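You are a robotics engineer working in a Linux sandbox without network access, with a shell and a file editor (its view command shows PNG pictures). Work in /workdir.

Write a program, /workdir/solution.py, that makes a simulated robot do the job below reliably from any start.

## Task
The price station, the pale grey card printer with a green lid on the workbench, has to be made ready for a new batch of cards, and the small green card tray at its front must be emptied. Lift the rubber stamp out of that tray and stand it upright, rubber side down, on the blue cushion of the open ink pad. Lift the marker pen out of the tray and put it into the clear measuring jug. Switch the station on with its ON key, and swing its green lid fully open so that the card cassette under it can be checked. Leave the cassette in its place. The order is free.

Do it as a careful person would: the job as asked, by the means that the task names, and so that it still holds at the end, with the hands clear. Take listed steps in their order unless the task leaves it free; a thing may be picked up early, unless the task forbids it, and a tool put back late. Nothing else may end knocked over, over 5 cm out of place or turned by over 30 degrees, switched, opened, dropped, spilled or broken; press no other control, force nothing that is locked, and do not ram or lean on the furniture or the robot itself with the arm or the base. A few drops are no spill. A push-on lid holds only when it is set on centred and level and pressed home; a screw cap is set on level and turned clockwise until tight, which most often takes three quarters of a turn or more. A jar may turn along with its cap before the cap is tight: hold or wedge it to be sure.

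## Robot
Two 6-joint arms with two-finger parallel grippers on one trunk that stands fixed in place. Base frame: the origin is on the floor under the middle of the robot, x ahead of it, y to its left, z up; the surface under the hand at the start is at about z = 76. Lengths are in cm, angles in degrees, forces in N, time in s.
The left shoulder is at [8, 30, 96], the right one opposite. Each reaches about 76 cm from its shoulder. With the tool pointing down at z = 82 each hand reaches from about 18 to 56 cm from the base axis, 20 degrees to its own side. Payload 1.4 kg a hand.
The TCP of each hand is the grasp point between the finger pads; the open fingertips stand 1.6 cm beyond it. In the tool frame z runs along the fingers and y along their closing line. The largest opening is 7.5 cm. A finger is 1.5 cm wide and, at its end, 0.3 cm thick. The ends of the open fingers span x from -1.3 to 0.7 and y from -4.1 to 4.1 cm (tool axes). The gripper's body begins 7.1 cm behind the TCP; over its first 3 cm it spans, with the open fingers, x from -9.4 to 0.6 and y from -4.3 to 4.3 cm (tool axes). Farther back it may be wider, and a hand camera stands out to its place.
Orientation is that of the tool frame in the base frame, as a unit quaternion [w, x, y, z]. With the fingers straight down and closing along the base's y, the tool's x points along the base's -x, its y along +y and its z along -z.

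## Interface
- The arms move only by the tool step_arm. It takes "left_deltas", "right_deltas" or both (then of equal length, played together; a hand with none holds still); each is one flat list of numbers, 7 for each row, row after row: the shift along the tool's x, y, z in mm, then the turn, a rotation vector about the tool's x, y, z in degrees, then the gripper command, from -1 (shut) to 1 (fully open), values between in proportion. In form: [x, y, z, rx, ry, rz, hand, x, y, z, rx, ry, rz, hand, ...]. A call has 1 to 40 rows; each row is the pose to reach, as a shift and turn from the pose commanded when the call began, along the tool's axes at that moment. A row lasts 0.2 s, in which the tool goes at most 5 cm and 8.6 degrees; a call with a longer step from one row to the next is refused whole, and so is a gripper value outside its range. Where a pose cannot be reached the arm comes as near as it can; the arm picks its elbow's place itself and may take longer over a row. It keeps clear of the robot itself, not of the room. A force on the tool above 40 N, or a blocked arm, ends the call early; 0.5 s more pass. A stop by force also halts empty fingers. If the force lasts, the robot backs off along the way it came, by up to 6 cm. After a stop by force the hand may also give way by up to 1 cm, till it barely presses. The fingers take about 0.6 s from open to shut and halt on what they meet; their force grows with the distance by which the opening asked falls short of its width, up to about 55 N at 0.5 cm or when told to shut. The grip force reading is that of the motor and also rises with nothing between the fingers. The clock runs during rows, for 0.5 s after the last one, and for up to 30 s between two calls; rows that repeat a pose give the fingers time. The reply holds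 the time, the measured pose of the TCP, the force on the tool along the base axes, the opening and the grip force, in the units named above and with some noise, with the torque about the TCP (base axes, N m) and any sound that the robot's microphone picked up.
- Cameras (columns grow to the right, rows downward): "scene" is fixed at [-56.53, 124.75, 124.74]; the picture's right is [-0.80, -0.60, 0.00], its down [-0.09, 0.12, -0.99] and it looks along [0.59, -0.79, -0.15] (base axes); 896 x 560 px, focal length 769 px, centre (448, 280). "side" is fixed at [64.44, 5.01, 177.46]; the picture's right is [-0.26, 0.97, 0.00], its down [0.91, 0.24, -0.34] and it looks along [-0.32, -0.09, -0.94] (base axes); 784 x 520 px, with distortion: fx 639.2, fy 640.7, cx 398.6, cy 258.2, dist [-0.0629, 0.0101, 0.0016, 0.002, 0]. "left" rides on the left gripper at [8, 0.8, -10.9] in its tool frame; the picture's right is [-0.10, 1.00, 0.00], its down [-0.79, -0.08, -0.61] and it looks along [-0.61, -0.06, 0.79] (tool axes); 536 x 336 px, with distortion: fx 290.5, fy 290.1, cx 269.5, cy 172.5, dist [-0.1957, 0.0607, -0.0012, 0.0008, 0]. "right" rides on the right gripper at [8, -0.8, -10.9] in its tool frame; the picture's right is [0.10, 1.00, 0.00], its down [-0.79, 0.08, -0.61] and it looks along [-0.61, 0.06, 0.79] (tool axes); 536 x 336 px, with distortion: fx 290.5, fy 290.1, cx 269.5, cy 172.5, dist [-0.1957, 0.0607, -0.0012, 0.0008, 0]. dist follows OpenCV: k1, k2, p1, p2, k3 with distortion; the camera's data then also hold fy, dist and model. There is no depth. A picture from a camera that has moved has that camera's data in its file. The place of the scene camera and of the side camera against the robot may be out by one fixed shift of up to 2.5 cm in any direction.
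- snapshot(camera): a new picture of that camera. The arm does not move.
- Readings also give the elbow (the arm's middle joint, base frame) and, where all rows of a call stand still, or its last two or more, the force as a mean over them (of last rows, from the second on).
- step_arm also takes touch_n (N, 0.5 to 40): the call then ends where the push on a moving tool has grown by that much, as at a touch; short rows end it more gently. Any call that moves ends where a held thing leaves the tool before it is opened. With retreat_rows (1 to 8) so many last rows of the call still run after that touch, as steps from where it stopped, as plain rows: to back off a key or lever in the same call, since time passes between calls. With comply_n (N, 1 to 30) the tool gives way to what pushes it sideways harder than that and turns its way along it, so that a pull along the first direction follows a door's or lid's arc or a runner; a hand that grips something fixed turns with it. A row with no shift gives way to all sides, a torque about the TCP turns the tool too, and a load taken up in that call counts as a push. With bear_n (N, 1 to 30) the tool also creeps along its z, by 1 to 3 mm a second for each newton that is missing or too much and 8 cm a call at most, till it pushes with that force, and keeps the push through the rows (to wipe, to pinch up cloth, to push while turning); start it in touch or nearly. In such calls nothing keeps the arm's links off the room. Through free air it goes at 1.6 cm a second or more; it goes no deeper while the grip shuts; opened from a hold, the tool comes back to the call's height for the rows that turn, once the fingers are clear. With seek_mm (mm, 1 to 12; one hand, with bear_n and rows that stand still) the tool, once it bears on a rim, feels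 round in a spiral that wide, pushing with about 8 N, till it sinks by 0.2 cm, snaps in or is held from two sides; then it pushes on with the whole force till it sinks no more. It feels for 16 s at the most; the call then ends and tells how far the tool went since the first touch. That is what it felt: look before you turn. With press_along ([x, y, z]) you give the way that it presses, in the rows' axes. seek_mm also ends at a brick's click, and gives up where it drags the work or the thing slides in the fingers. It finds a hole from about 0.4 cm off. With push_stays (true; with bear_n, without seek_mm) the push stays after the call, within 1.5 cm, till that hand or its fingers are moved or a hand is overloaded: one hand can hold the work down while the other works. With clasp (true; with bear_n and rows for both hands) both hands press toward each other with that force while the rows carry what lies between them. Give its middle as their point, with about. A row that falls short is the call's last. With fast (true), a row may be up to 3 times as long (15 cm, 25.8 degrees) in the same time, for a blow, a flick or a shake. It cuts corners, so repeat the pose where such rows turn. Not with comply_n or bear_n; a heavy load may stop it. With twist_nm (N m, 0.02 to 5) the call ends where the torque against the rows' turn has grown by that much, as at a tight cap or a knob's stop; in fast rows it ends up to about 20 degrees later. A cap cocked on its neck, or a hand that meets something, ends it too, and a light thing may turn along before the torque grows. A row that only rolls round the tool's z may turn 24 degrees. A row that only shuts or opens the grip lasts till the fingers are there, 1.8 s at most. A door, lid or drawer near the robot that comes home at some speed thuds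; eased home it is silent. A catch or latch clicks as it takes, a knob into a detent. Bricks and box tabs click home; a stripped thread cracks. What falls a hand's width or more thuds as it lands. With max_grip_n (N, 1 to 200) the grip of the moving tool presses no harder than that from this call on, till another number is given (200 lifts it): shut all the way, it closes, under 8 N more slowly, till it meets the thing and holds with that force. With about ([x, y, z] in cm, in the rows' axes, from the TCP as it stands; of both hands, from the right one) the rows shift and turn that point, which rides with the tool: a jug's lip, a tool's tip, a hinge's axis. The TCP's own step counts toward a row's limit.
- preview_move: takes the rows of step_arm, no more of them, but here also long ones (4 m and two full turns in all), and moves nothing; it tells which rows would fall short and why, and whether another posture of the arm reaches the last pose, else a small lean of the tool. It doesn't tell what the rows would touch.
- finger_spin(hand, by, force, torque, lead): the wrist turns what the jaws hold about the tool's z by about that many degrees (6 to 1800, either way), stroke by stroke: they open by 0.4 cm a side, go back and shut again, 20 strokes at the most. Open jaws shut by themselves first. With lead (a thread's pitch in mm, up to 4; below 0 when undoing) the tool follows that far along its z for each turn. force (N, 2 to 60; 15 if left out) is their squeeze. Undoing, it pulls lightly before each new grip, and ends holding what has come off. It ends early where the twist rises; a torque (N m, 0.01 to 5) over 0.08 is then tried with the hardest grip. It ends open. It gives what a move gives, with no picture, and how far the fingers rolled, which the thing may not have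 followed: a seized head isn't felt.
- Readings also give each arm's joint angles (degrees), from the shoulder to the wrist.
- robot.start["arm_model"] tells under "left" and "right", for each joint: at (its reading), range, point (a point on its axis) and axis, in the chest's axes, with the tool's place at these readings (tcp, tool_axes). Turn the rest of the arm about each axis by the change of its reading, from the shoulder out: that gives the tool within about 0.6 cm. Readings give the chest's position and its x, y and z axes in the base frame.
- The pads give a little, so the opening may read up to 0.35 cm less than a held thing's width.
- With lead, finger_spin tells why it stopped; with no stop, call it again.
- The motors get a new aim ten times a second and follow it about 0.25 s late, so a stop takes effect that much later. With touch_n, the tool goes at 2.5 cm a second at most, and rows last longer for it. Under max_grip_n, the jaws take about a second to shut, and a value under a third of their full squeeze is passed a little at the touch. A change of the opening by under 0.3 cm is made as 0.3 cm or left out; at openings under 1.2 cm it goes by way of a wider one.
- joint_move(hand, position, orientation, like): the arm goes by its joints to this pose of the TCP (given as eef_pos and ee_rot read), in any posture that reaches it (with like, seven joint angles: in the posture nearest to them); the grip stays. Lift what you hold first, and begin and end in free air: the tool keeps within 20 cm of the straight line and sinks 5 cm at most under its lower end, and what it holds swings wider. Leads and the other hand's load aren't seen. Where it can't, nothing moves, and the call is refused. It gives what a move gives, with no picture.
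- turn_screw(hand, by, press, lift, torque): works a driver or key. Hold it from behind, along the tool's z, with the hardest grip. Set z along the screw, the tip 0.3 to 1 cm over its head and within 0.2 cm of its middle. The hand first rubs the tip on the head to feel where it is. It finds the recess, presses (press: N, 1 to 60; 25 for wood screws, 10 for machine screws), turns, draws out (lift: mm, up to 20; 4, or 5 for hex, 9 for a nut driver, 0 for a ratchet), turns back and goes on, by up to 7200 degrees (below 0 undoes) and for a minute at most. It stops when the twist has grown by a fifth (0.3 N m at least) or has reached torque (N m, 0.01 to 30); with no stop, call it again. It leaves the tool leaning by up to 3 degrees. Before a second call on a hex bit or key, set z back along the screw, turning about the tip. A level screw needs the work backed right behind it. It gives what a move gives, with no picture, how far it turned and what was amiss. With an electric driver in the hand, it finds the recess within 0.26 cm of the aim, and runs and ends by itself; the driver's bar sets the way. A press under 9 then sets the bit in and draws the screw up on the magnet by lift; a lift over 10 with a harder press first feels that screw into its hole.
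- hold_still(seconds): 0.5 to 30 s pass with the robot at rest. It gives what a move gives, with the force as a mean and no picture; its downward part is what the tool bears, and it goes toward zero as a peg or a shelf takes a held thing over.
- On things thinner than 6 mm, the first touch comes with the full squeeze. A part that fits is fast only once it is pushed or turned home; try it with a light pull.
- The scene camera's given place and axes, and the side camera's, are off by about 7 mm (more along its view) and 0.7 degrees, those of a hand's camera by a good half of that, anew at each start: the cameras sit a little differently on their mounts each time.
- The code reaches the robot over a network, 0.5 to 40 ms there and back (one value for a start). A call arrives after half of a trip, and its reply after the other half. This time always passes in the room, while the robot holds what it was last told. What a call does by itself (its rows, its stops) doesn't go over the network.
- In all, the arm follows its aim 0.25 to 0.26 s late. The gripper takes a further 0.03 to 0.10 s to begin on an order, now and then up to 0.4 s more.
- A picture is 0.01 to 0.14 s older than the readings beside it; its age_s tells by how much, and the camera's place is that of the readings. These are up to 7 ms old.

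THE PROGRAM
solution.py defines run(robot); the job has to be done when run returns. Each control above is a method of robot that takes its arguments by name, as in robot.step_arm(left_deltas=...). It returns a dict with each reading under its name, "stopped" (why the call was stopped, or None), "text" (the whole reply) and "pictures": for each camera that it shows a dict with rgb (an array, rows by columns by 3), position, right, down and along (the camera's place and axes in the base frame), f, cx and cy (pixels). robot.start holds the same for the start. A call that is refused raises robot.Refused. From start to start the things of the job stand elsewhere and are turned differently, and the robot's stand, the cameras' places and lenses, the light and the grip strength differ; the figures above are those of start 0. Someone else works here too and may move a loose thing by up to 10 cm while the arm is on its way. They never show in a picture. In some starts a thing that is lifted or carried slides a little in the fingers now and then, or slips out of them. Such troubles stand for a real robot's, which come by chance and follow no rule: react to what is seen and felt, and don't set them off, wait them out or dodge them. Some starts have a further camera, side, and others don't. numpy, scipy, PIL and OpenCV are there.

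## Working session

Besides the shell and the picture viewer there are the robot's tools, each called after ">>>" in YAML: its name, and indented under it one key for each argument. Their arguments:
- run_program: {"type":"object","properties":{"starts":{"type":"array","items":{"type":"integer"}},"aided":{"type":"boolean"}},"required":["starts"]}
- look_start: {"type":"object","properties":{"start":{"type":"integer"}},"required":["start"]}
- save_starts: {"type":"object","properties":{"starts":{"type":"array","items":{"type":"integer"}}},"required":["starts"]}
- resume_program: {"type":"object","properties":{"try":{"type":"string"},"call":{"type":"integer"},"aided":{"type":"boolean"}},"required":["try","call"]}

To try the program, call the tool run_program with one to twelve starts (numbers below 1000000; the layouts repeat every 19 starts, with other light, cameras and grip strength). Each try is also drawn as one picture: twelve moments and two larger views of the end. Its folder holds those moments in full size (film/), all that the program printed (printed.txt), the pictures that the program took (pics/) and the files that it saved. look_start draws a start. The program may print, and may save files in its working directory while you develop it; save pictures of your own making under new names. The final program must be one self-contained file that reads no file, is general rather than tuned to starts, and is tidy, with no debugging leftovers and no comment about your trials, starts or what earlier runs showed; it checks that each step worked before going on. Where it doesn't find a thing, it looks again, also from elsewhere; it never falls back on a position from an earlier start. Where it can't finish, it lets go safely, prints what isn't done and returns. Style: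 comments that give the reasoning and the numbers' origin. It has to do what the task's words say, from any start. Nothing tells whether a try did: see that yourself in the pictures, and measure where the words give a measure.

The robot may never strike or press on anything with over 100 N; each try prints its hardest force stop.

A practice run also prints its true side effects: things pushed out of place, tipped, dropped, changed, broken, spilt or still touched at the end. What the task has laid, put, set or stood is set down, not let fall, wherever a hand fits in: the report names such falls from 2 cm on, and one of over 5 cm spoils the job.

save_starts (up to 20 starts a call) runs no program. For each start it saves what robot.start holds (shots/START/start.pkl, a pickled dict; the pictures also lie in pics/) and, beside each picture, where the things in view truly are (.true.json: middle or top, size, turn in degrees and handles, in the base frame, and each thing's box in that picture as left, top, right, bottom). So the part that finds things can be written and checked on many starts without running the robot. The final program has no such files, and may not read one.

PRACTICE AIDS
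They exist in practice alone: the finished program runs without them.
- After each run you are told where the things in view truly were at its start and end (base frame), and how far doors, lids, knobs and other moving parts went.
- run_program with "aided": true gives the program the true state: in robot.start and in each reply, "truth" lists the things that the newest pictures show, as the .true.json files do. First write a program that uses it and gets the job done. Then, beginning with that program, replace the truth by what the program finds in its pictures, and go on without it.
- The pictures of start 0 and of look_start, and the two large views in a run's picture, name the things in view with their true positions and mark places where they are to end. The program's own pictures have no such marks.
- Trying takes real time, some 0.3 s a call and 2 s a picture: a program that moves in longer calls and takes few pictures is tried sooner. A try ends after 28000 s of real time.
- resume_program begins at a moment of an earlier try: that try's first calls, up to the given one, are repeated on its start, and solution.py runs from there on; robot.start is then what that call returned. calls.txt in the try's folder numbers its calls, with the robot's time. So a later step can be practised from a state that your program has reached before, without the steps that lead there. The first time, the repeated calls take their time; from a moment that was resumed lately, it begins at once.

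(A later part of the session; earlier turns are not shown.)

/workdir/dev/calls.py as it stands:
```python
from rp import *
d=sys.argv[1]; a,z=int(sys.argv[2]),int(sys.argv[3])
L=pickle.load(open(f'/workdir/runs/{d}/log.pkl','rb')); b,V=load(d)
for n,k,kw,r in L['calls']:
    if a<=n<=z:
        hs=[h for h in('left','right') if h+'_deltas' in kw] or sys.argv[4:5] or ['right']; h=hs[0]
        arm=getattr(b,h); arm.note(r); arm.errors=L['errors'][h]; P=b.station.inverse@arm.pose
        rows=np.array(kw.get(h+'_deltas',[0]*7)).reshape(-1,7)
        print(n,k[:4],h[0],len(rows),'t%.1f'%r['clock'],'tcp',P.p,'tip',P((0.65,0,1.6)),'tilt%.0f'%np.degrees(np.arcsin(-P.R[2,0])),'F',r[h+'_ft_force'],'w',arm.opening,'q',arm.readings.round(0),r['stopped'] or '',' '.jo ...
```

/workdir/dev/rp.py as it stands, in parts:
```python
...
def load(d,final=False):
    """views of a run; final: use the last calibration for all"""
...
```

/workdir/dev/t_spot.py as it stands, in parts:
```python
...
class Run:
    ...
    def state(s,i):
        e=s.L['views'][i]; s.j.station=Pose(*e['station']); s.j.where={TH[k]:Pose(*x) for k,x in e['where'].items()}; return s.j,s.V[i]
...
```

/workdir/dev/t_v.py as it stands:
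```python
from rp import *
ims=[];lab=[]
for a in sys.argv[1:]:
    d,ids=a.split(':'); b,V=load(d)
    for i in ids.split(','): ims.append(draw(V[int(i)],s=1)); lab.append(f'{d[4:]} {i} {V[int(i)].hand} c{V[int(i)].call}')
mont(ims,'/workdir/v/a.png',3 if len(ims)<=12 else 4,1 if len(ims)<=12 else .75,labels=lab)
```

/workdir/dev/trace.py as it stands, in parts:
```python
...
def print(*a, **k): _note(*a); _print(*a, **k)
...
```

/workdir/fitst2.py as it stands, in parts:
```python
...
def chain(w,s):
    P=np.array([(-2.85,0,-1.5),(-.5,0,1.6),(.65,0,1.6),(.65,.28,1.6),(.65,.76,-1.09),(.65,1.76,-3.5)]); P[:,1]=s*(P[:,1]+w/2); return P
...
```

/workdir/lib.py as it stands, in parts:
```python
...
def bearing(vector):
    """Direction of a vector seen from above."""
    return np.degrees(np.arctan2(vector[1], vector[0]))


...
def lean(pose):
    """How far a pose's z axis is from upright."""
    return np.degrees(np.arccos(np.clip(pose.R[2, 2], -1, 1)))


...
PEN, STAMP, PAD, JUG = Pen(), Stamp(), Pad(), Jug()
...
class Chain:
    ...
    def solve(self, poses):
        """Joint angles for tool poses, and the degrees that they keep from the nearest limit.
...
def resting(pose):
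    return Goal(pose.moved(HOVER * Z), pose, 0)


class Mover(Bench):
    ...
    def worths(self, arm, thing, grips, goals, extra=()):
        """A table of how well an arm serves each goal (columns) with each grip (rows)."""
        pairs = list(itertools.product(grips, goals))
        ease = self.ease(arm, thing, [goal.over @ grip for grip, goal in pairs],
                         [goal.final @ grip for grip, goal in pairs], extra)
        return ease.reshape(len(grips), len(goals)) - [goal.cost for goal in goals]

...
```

>>> resume_program:
  try: "014_start5"
  call: 117

```text
start 5: the program ran to its end; ended at 351 s after 60 calls; force stops 0; side effects: none; picture: runs/019_start5/film.png
truly, at the start (base frame, cm): rubber stamp middle [54.0, -19.5, 82.3], turned 0.0 degrees; pad top [31.1, 13.1, 77.4], turned -75.0 degrees; marker pen middle [51.0, -13.8, 79.3], turned 0.0 degrees; measuring jug middle [58.3, 12.9, 83.2], turned -25.0 degrees; price station power key middle [60.2, -11.0, 88.6], slid to -0.0 (shut 0.0, open 0.2); price station lid middle [67.0, -17.0, 89.7], turned to -0.0 degrees (shut 0.0, open 92.0); ink pad middle [34.6, 14.1, 76.8], turned -75.0 degrees; sponge middle [57.0, 38.0, 77.6]; price station print key middle [60.2, -23.0, 88.6], slid to -0.0 (shut 0.0, open 0.2); returns card middle [60.0, 50.0, 76.0], turned -5.0 degrees; price station middle [64.3, -16.9, 85.2], turned -90.0 degrees; right workbench drawer middle [48.2, -8.5, 63.8], slid to 0.0 (shut 0.0, open 47.5); kitchen scale tare button middle [55.4, 60.5, 77.9], slid to -0.0 (shut 0.0, open 0.2); price station plug middle [82.8, -32.5, 84.8], turned -90.0 degrees; price station cord middle [80.7, -28.1, 77.5]; kitchen scale middle [64.0,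 66.0, 76.9], turned -90.0 degrees
truly, at the end (base frame, cm): rubber stamp middle [31.2, 12.6, 81.3], turned 97.0 degrees; pad top [31.1, 13.1, 77.4], turned -75.0 degrees; marker pen middle [58.3, 13.7, 82.5], turned 174.0 degrees; measuring jug middle [58.3, 12.9, 83.2], turned -25.0 degrees; price station power key middle [60.2, -11.0, 88.6], slid to -0.0 (shut 0.0, open 0.2); price station lid middle [67.0, -17.0, 89.7], turned to -0.0 degrees (shut 0.0, open 92.0); ink pad middle [34.6, 14.1, 76.8], turned -75.0 degrees; sponge middle [57.0, 38.0, 77.6]; right workbench drawer middle [48.2, -8.5, 63.8], slid to 0.0 (shut 0.0, open 47.5)
truly, parts that move: price station power key slides from 0 (shut) to 2 (open) mm: -0 at the start, -0 to -0 on the way, -0 at the end; price station lid turns from 0 (shut) to 92 (open) degrees: -0 at the start, -0 to -0 on the way, -0 at the end; price station print key slides from 0 (shut) to 2 (open) mm: -0 at the start, -0 to -0 on the way, -0 at the end; right workbench drawer slides from 0 (shut) to 475 (open) mm: 0 at the start, 0 to 0 on the way, 0 at the end; kitchen scale tare button slides from 0 (shut) to 2 (open) mm: -0 at the start, -0 to -0 on the way, -0 at the end
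restored 014_start5:117
Looking again: let go on purpose.
stamp ok
presses 0
calls 60 views 10 real s 133 cpu 7
```

>>> resume_program:
  try: "014_start7"
  call: 116

```text
start 7: the program ran to its end; ended at 562 s after 172 calls; force stops 0; side effects: none; picture: runs/020_start7/film.png
truly, at the start (base frame, cm): rubber stamp middle [49.0, -14.5, 82.3], turned 0.0 degrees; pad top [33.0, 22.8, 77.4], turned 31.0 degrees; marker pen middle [46.0, -8.8, 79.3], turned 0.0 degrees; measuring jug middle [51.8, 30.5, 83.2], turned 6.0 degrees; price station power key middle [55.2, -6.0, 88.6], slid to -0.0 (shut 0.0, open 0.2); price station lid middle [62.0, -12.0, 89.7], turned to -0.0 degrees (shut 0.0, open 92.0); ink pad middle [31.1, 25.9, 76.8], turned 31.0 degrees; price station print key middle [55.2, -18.0, 88.6], slid to -0.0 (shut 0.0, open 0.2); sponge middle [52.0, 43.0, 77.6]; price station middle [59.3, -11.9, 85.2], turned -90.0 degrees; returns card middle [55.0, 55.0, 76.0], turned -5.0 degrees; price station plug middle [77.8, -27.5, 84.8], turned -90.0 degrees; price station cord middle [75.7, -23.1, 77.5]; kitchen scale tare button middle [50.4, 65.5, 77.9], slid to -0.0 (shut 0.0, open 0.2); cleaning cloth middle [78.9, 15.6, 76.1], its own corners [[66.4, 28.7, 76.1], [65.5, 5.0, 76.3], [89.8, 3.6, 76.1], [90.7, 27.3, 76.2]], 100% lying open
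truly, at the end (base frame, cm): rubber stamp middle [32.3, 22.7, 81.3], turned -153.0 degrees; pad top [32.7, 23.3, 77.4], turned 29.0 degrees; marker pen middle [50.5, 30.1, 81.9], turned -37.0 degrees; measuring jug middle [51.7, 30.5, 83.2], turned 6.0 degrees; price station power key middle [55.2, -6.0, 88.6], slid to -0.0 (shut 0.0, open 0.2); price station lid middle [62.0, -12.0, 89.7], turned to -0.0 degrees (shut 0.0, open 92.0); ink pad middle [30.9, 26.4, 76.8], turned 29.0 degrees; sponge middle [52.0, 43.0, 77.6]; returns card middle [55.0, 55.0, 76.0], turned -5.0 degrees
truly, parts that move: price station power key slides from 0 (shut) to 2 (open) mm: -0 at the start, -0 to -0 on the way, -0 at the end; price station lid turns from 0 (shut) to 92 (open) degrees: -0 at the start, -0 to -0 on the way, -0 at the end; price station print key slides from 0 (shut) to 2 (open) mm: -0 at the start, -0 to -0 on the way, -0 at the end; kitchen scale tare button slides from 0 (shut) to 2 (open) mm: -0 at the start, -0 to -0 on the way, -0 at the end
restored 014_start7:116
Looking again: let go on purpose.
Looking again: the rubber stamp is not under the hand.
Looking again: the right arm does not get where it should.
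   [call 135 step_arm stopped: stopped in row 25 (left hand): the held thing left the tool; the commanded pose is now the measured one]
   [call 135 heard: thud]
Looking again: the left arm was stopped: stopped in row 25 (left hand): the held thing left the tool; the commanded pose is now the measured one.
stamp ok
presses 0
calls 172 views 31 real s 350 cpu 18
```

>>> resume_program:
  try: "014_start9"
  call: 115

```text
start 9: the program ran to its end; ended at 355 s after 63 calls; force stops 0; side effects: stamp tipped; stamp was dropped, not set down; rubber stamp was let fall 9 cm into its place; picture: runs/021_start9/film.png
truly, at the start (base frame, cm): rubber stamp middle [49.0, -19.5, 82.3], turned 0.0 degrees; pad top [29.9, 25.0, 77.4], turned -180.0 degrees; marker pen middle [46.0, -13.8, 79.3], turned 0.0 degrees; measuring jug middle [52.8, 11.6, 83.2], turned -2.0 degrees; price station power key middle [55.2, -11.0, 88.6], slid to -0.0 (shut 0.0, open 0.2); price station lid middle [62.0, -17.0, 89.7], turned to -0.0 degrees (shut 0.0, open 92.0); ink pad middle [29.9, 21.4, 76.8], turned -180.0 degrees; price station print key middle [55.2, -23.0, 88.6], slid to -0.0 (shut 0.0, open 0.2); sponge middle [52.0, 38.0, 77.6]; price station middle [59.3, -16.9, 85.2], turned -90.0 degrees; returns card middle [55.0, 50.0, 76.0], turned -5.0 degrees; kitchen scale tare button middle [50.4, 60.5, 77.9], slid to -0.0 (shut 0.0, open 0.2); price station plug middle [77.8, -32.5, 84.8], turned -90.0 degrees; price station cord middle [75.7, -28.1, 77.5]; kitchen scale middle [59.0, 66.0, 76.9], turned -90.0 degrees
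truly, at the end (base frame, cm): rubber stamp middle [31.9, -22.8, 78.2], turned -111.0 degrees; pad top [29.9, 25.0, 77.4], turned -180.0 degrees; marker pen middle [51.6, 11.6, 81.9], turned 179.0 degrees; measuring jug middle [52.8, 11.7, 83.2], turned -2.0 degrees; price station power key middle [55.2, -11.0, 88.6], slid to -0.0 (shut 0.0, open 0.2); price station lid middle [62.0, -17.0, 89.7], turned to -0.0 degrees (shut 0.0, open 92.0); ink pad middle [29.9, 21.4, 76.8], turned -180.0 degrees; sponge middle [52.0, 38.0, 77.6]
truly, parts that move: price station power key slides from 0 (shut) to 2 (open) mm: -0 at the start, -0 to -0 on the way, -0 at the end; price station lid turns from 0 (shut) to 92 (open) degrees: -0 at the start, -0 to -0 on the way, -0 at the end; price station print key slides from 0 (shut) to 2 (open) mm: -0 at the start, -0 to -0 on the way, -0 at the end; kitchen scale tare button slides from 0 (shut) to 2 (open) mm: -0 at the start, -0 to -0 on the way, -0 at the end
restored 014_start9:115
Looking again: let go on purpose.
Looking again: the rubber stamp has moved.
unfinished no hand can get at the rubber stamp and take it where it belongs
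presses 0
calls 63 views 14 real s 114 cpu 10
```

```bash
cd /workdir; for d in 019_start5 020_start7 021_start9; do echo == $d; cat runs/$d/trace.txt; done
```

```text
== 019_start5
restored 014_start5:117
4 spot rubber stamp v0 True 54.8 -18.4 78.4 2.6 0.6
4 spot ink pad v0 False False
8 spot ink pad v1 True 31.1 13.7 77.4 106.6 0.2
8 arrived rubber stamp False -37.6 -13.6 1.2
8 plan rubber stamp 0.95 right -0.5 0.0 6.0 None
13 spot rubber stamp v2 True 54.8 -18.7 78.5 1.6 0.3
17 took rubber stamp 3.0
Looking again: let go on purpose.
25 spot rubber stamp v3 False False
28 spot rubber stamp v4 True 43.3 -21.2 79.6 -12.1 109.8
28 spot ink pad v4 True 30.6 13.5 77.8 106.9 0.7
28 arrived rubber stamp False -36.8 -2.0 2.3
28 plan rubber stamp 0.66 left -0.6 -0.0 6.4 None
34 spot rubber stamp v5 True 43.1 -21.3 79.7 -15.5 108.9
40 took rubber stamp 3.04
44 spot ink pad v6 False False
47 spot ink pad v7 True 31.2 13.4 78.0 107.5 0.9
50 load -0.2 0.0 6.3 143.6 0.8 108.1 3.04
57 lowered 31.2 13.4 78.0 0.1
60 spot rubber stamp v9 True 31.5 13.0 77.1 97.5 0.5
60 spot ink pad v9 True 31.0 13.8 77.7 106.7 0.7
60 arrived rubber stamp True -0.9 -0.2 -0.6
stamp ok
== 020_start7
restored 014_start7:116
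4 spot rubber stamp v0 True 48.1 -14.3 78.2 1.7 1.2
4 spot ink pad v0 False False
8 spot ink pad v1 True 31.8 22.9 77.6 31.3 0.3
8 arrived rubber stamp False -5.3 -40.2 0.7
8 plan rubber stamp 0.95 right -0.5 0.0 6.0 None
13 spot rubber stamp v2 True 47.9 -14.5 78.4 0.2 0.7
18 took rubber stamp 3.04
Looking again: let go on purpose.
26 spot rubber stamp v3 True 58.9 56.7 77.4 107.8 77.2
26 spot ink pad v3 False False
30 spot ink pad v4 True 31.8 22.9 77.7 31.3 0.3
30 arrived rubber stamp False 40.7 14.7 -0.2
41 plan rubber stamp 0.89 left -0.0 0.5 5.6 31.0 12.0 77.5 45.0
45 spot rubber stamp v8 False False
Looking again: the rubber stamp is not under the hand.
48 spot rubber stamp v9 False False
51 spot rubber stamp v10 False False
54 spot rubber stamp v11 True 37.7 -17.7 79.6 14.0 109.3
54 spot ink pad v11 False False
57 spot ink pad v12 True 31.9 23.0 77.7 31.5 0.4
57 arrived rubber stamp False -16.3 -37.7 2.0
68 plan rubber stamp 0.67 right -0.5 0.0 6.0 37.0 -12.0 79.4 -45.0
73 spot rubber stamp v16 True 37.9 -18.0 79.4 14.8 108.5
77 took rubber stamp 3.04
80 load -0.1 -0.0 6.0 129.9 -1.2 124.0 3.04
87 lowered 37.0 -12.0 79.4 0
90 spot rubber stamp v18 True 36.8 -12.2 79.8 -48.3 109.9
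90 spot ink pad v18 True 31.4 22.0 77.9 31.4 0.7
90 arrived rubber stamp False -13.3 -32.0 2.3
90 plan rubber stamp 0.52 left -0.6 -0.4 6.7 None
95 spot rubber stamp v19 True 37.3 -12.6 79.6 -46.7 109.1
100 took rubber stamp 2.98
104 spot ink pad v20 False False
Looking again: the right arm does not get where it should.
112 load -0.7 -0.7 6.8 -132.9 5.3 -79.4 2.98
121 lowered 37.3 -12.6 79.6 0
125 spot rubber stamp v22 True 36.7 -12.5 79.9 -53.8 109.8
125 spot ink pad v22 True 31.3 21.8 77.9 31.5 0.8
125 arrived rubber stamp False -13.4 -32.0 2.4
125 plan rubber stamp 0.59 left -0.6 -0.4 6.7 None
130 spot rubber stamp v23 True 37.3 -12.7 79.6 -52.3 109.2
134 took rubber stamp 3.1
   [call 135 step_arm stopped: stopped in row 25 (left hand): the held thing left the tool; the commanded pose is now the measured one]
   [call 135 heard: thud]
Looking again: the left arm was stopped: stopped in row 25 (left hand): the held thing left the tool; the commanded pose is now the measured one.
139 spot rubber stamp v24 True 39.5 19.7 77.4 -9.7 88.2
139 spot ink pad v24 False False
142 spot ink pad v25 True 31.6 23.5 77.6 29.6 0.0
142 arrived rubber stamp False 5.1 -7.2 -0.2
142 plan rubber stamp 0.93 left 0.0 0.5 6.3 None
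146 spot rubber stamp v26 True 39.1 19.8 77.2 -10.0 88.1
151 took rubber stamp 2.98
155 spot ink pad v27 False False
158 spot ink pad v28 True 31.4 23.2 77.9 29.5 0.2
161 load -0.0 -0.1 6.5 82.7 100.4 -66.4 2.94
169 lowered 31.4 23.2 77.9 0.0
172 spot rubber stamp v30 True 31.2 22.9 77.9 27.3 0.8
172 spot ink pad v30 True 31.4 23.5 78.0 29.4 0.0
172 arrived rubber stamp True -0.5 -0.4 -0.1
stamp ok
== 021_start9
restored 014_start9:115
4 spot rubber stamp v0 True 49.5 -19.2 78.2 -178.6 0.7
4 spot ink pad v0 False False
8 spot ink pad v1 True 30.1 25.1 77.4 0.8 0.8
8 arrived rubber stamp False 18.7 -44.6 1.4
8 plan rubber stamp 0.58 right 0.3 0.3 5.9 None
13 spot rubber stamp v2 True 49.3 -19.4 78.3 -179.2 0.8
17 took rubber stamp 3.04
Looking again: let go on purpose.
25 spot rubber stamp v3 False False
28 spot rubber stamp v4 True 33.5 -20.3 81.7 58.1 102.6
28 spot ink pad v4 True 29.4 24.9 77.7 0.9 1.1
28 arrived rubber stamp False 3.3 -45.1 4.9
40 plan rubber stamp -0.21 right -0.6 -0.2 6.4 None
45 spot rubber stamp v8 True 33.8 -19.0 79.1 69.6 108.4
Looking again: the rubber stamp has moved.
48 spot rubber stamp v9 True 33.4 -19.4 79.5 72.4 106.4
48 spot ink pad v9 False False
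52 spot ink pad v10 True 30.1 25.1 77.5 0.8 1.2
52 arrived rubber stamp False 2.6 -44.5 2.8
unfinished no hand can get at the rubber stamp and take it where it belongs
```

View /workdir/runs/020_start7/film.png

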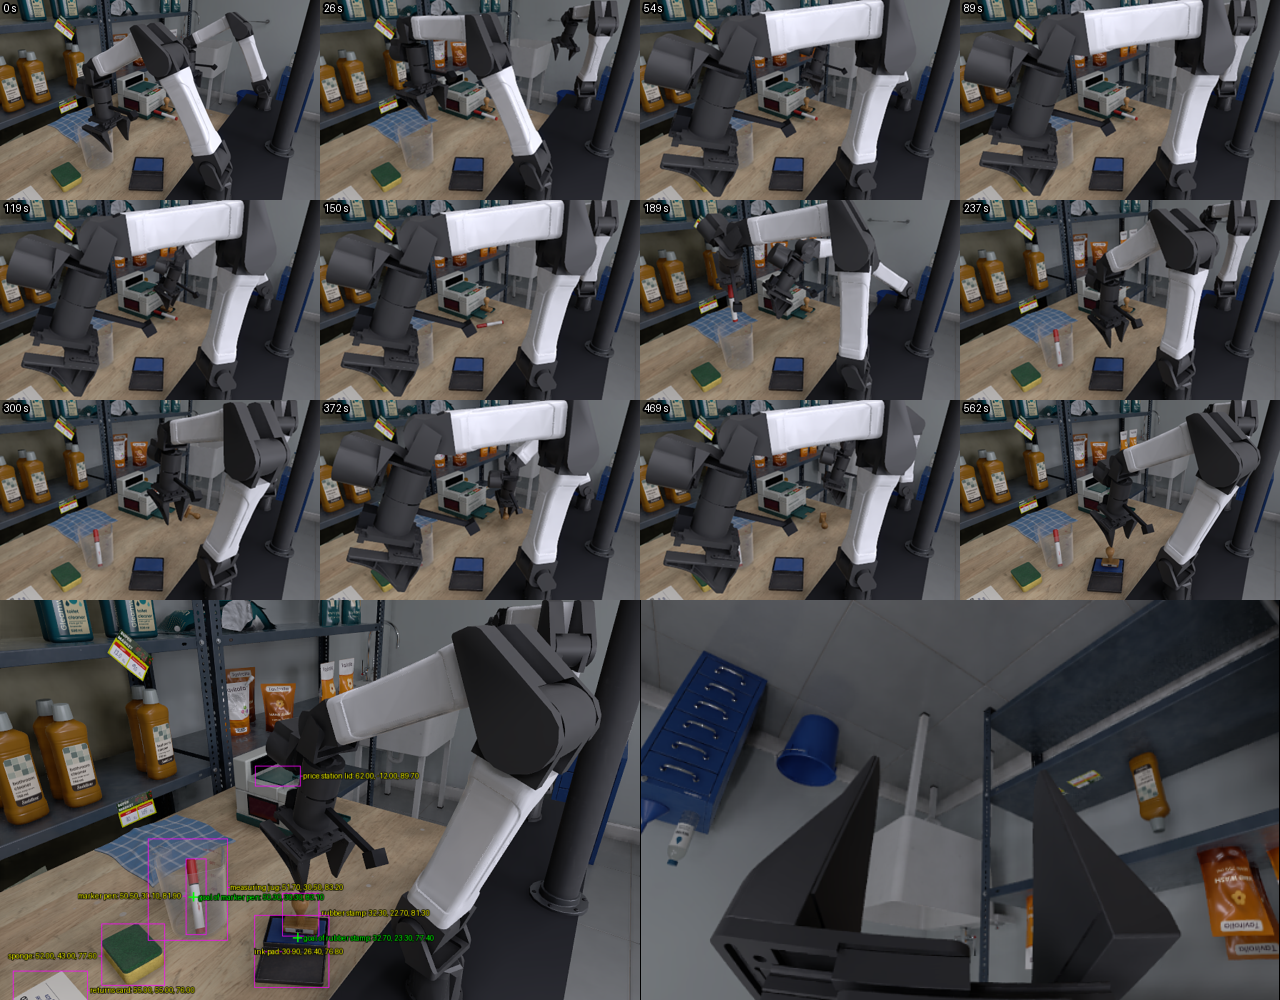

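```bash
cd /workdir/dev && python3 t_v.py 021_start9:4,8,9,11,12,13 020_start7:3,20,27 014_start5:18,26 014_start7:17; cat > t_p2.py <<'E'
from t_spot import *
R=Run('021_start9'); j,v=R.state(11)
for a in j.arms: a.errors=R.L['errors'][a.hand]
pose=j.where[STAMP]; print(pose.p,pose.yaw,lean(pose),bearing(pose.R[:,2]),pose(6.22*Z))
grips,costs=zip(*STAMP.grips(pose))
for arm in j.arms:
    w=j.worths(arm,STAMP,grips,[resting(pose)])[:,0]-costs; print(arm.hand); print(w.reshape(6,10))
    print(arm.chain.solve([pose@g for g in grips])[1].reshape(6,10).round(0))
print(j.right.chain.low,j.right.chain.high)
E
python3 t_p2.py
```

```text
[ 33.36 -19.36  79.51] 72.43620622361054 106.35559065418016 -112.21748106170175 [ 31.11 -24.88  77.76]
left
[[-1.85 -1.96 -2.04 -2.22 -2.35 -1.36 -0.94 -1.11 -1.7  -2.26]
 [-1.76 -1.81 -1.85 -2.   -2.13 -1.37 -1.07 -1.11 -1.68 -2.24]
 [-1.6  -1.61 -1.61 -1.75 -1.86 -1.41 -1.3  -1.34 -1.78 -2.28]
 [-1.45 -1.26 -1.16 -1.19 -1.23 -1.55 -1.47 -1.63 -2.09 -2.47]
 [-1.39 -1.12 -0.86  0.93  0.85 -1.62 -1.65 -1.83 -2.25 -2.69]
 [-1.35 -0.92  0.73  0.65  0.58 -1.74 -1.83 -2.03 -2.43 -2.86]]
[[-20. -23. -24. -26. -26. -14. -10. -13. -19. -25.]
 [-19. -21. -22. -23. -24. -15. -12. -13. -19. -25.]
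 [-17. -18. -19. -20. -20. -15. -15. -16. -20. -26.]
 [-16. -14. -14. -13. -13. -17. -17. -20. -24. -28.]
 [-15. -13.   9.  34.  42. -18. -19. -22. -26. -30.]
 [-14. -10.  45.  59.  62. -19. -21. -24. -28. -33.]]
right
[[-1.5   0.24  1.    0.93  0.85  0.85  0.93  1.    0.93  0.85]
 [-1.64 -0.98  1.    0.93  0.85  0.85  0.93  1.    0.93  0.85]
 [-1.83 -1.26  0.39  0.93  0.85  0.85  0.93  1.    0.93  0.85]
 [-2.09 -1.62 -1.13  0.33  0.85  0.85  0.93  1.    0.93  0.85]
 [-2.26 -1.88 -1.46 -1.15  0.44  0.3   0.76  1.    0.93  0.85]
 [-2.41 -2.1  -1.76 -1.51 -1.18 -0.58  0.16  0.73  0.65 -0.01]]
[[-16.   4.  15.  26.  36.  22.  26.  32.  40.  41.]
 [-18. -11.  16.  24.  32.  36.  39.  43.  43.  35.]
 [-20. -14.   5.  21.  28.  39.  38.  35.  33.  30.]
 [-23. -19. -14.   5.  20.  19.  21.  23.  25.  28.]
 [-25. -22. -18. -13.   7.   5.  10.  16.  23.  16.]
 [-27. -24. -21. -17. -12.  -5.   3.  13.  21.   2.]]
[-148.  -88.    2.  -88.    2. -118.] [173. 118. 175.  88. 178. 118.]
```

View /workdir/v/a.png

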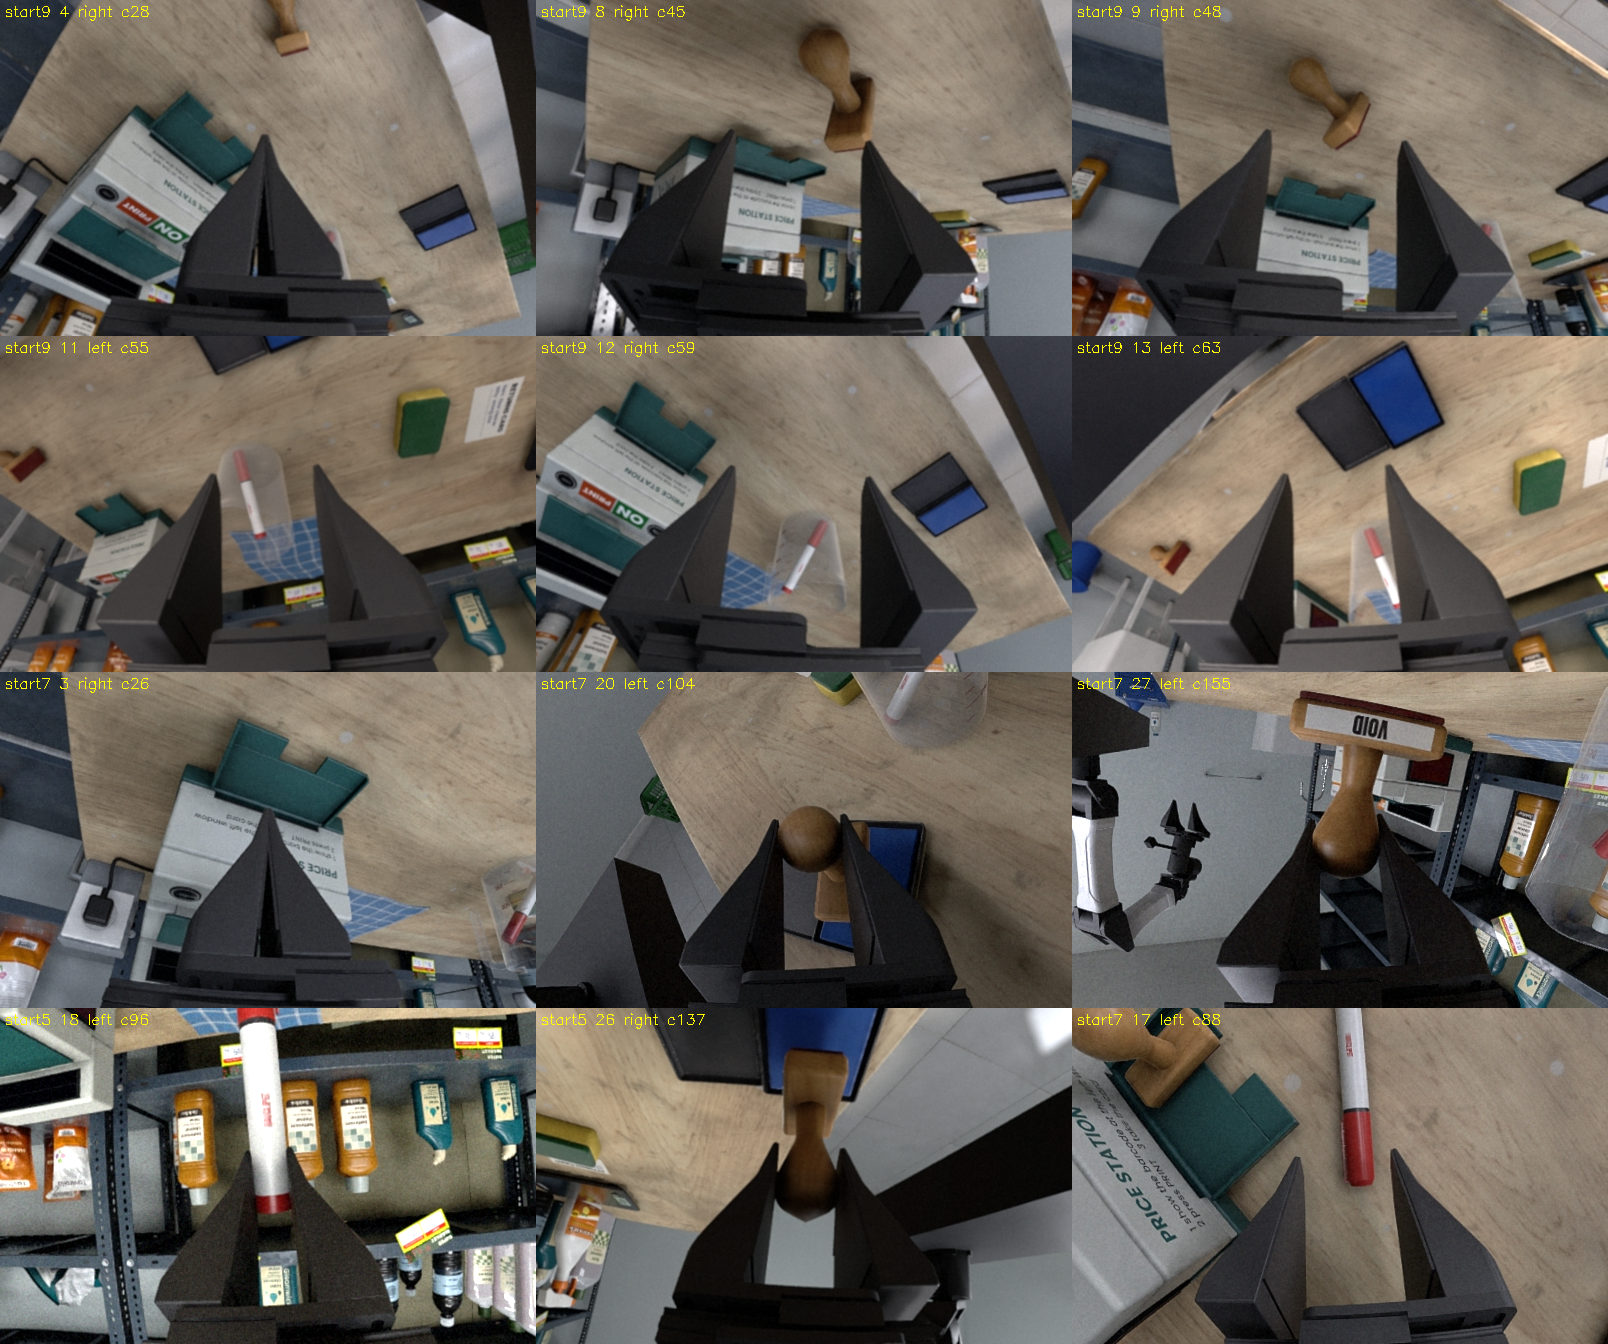

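```bash
cd /workdir/dev && python3 calls.py 020_start7 100 111 | cut -c1-260; python3 calls.py 020_start7 131 136 | cut -c1-260; python3 - <<'E'
import pickle
L=pickle.load(open('/workdir/runs/020_start7/log.pkl','rb'))
for n,k,kw,r in L['calls']:
    if n in(105,106,107): print(n,[l for l in r['text'].split('\n') if 'reach' in l or 'short' in l or 'clear' in l])
E
```

```text
100 step l 6 t410.9 tcp [-21.61   5.16   5.24] tip [-21.47   4.47   3.66] tilt46 F [-0.7, 1.3, -3.2] w 2.98 q [ 50.  26. 123. -17.  70. -18.]  
101 step l 40 t419.5 tcp [-21.46  29.89  22.78] tip [-20.58  31.27  22.21] tilt-49 F [-1.9, 5.4, -0.4] w 2.98 q [ 54.  16. 106.  76. 134. -59.]  
102 step l 13 t422.6 tcp [-22.27  32.94  12.28] tip [-21.26  34.33  12.17] tilt-53 F [-0.8, 0.0, 1.7] w 2.98 q [ 55.  38. 118.  67. 143. -65.]  
103 hold r 1 t423.6 tcp [-30.62 -42.38  26.88] tip [-30.58 -42.43  25.16] tilt25 F [-0.6, -0.5, -1.4] w 6.53 q [-55.  -5.  99.  59.  89.   2.]  
105 step r 37 t431.2 tcp [-47.77  15.87  30.87] tip [-47.49  16.46  29.27] tilt40 F [1.3, -3.6, -2.9] w 6.53 q [ 98.  -7.  97.  58. 121.  62.]  right hand out of reach, approached as far as the arm can: row 34 (row 34: the arm would m
106 step r 4 t431.9 tcp [-47.74  15.87  30.85] tip [-47.46  16.46  29.26] tilt40 F [0.0, -2.5, -1.0] w 6.53 q [ 98.  -7.  97.  58. 121.  62.]  right hand out of reach, approached as far as the arm can: row 1 (row 1: the arm would mee
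107 step r 4 t432.7 tcp [-47.74  15.87  30.85] tip [-47.46  16.46  29.26] tilt40 F [0.4, -1.5, -2.0] w 6.53 q [ 98.  -7.  97.  58. 121.  62.]  right hand out of reach, approached as far as the arm can: row 1 (row 1: the arm would mee
108 hold r 1 t433.7 tcp [-47.74  15.88  30.86] tip [-47.46  16.47  29.27] tilt40 F [1.1, -2.4, -2.0] w 6.53 q [ 98.  -7.  96.  58. 121.  62.]  
109 step l 40 t442.3 tcp [-21.92   7.59  12.87] tip [-21.74   7.2   11.2 ] tilt36 F [0.6, -1.3, -2.1] w 2.98 q [ 51.  16. 112.  12.  76. -23.]  
110 step l 10 t444.9 tcp [-21.41   4.7    6.47] tip [-21.23   4.01   4.9 ] tilt46 F [0.3, -0.2, 2.0] w 2.98 q [ 50.  25. 121. -15.  71. -19.]  
111 hold r 1 t445.9 tcp [-47.74  15.9   30.89] tip [-47.46  16.49  29.3 ] tilt40 F [-0.1, -2.1, -1.7] w 6.53 q [ 98.  -7.  96.  58. 121.  62.]  
131 step l 5 t485.8 tcp [-20.74   4.66   3.92] tip [-20.62   3.92   2.36] tilt48 F [1.7, 1.3, 1.9] w 6.5 q [ 48.  30. 121. -19.  66. -23.]  
132 step l 3 t486.9 tcp [-20.78   4.71   2.02] tip [-20.67   3.98   0.46] tilt48 F [-0.2, 0.5, 2.0] w 6.5 q [ 48.  34. 121. -23.  66. -22.]  
133 step l 2 t489.6 tcp [-20.84   4.81   1.89] tip [-20.73   4.08   0.33] tilt48 F [-1.4, 0.8, 2.6] w 3.1 q [ 48.  34. 122. -23.  66. -22.]  
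134 step l 6 t491.4 tcp [-21.35   5.42   4.93] tip [-21.28   4.72   3.35] tilt46 F [0.0, 0.1, -3.1] w 3.1 q [ 48.  28. 121. -14.  66. -22.]  
135 step l 40 t496.8 tcp [-21.9   19.04  16.28] tip [-21.49  19.64  14.71] tilt2 F [-1.3, 1.6, 0.7] w 1.86 q [ 51.  13. 104.  47.  99. -40.] stopped in row 25 (left hand): the held thing left the tool; the commanded pose is now the measured one heard: thud
136 hold r 1 t497.8 tcp [-30.76 -42.54  26.58] tip [-30.73 -42.61  24.85] tilt25 F [0.3, 0.9, -0.4] w 6.53 q [-55.  -5. 100.  58.  90.   2.]  
105 ["right hand out of reach, approached as far as the arm can: row 34 (row 34: the arm would meet the robot's body; short by 2.3 cm and 4.0 degrees)"]
106 ["right hand out of reach, approached as far as the arm can: row 1 (row 1: the arm would meet the robot's body; short by 2.6 cm and 4.0 degrees)"]
107 ["right hand out of reach, approached as far as the arm can: row 1 (row 1: the arm would meet the robot's body; short by 2.5 cm and 4.0 degrees)"]
```

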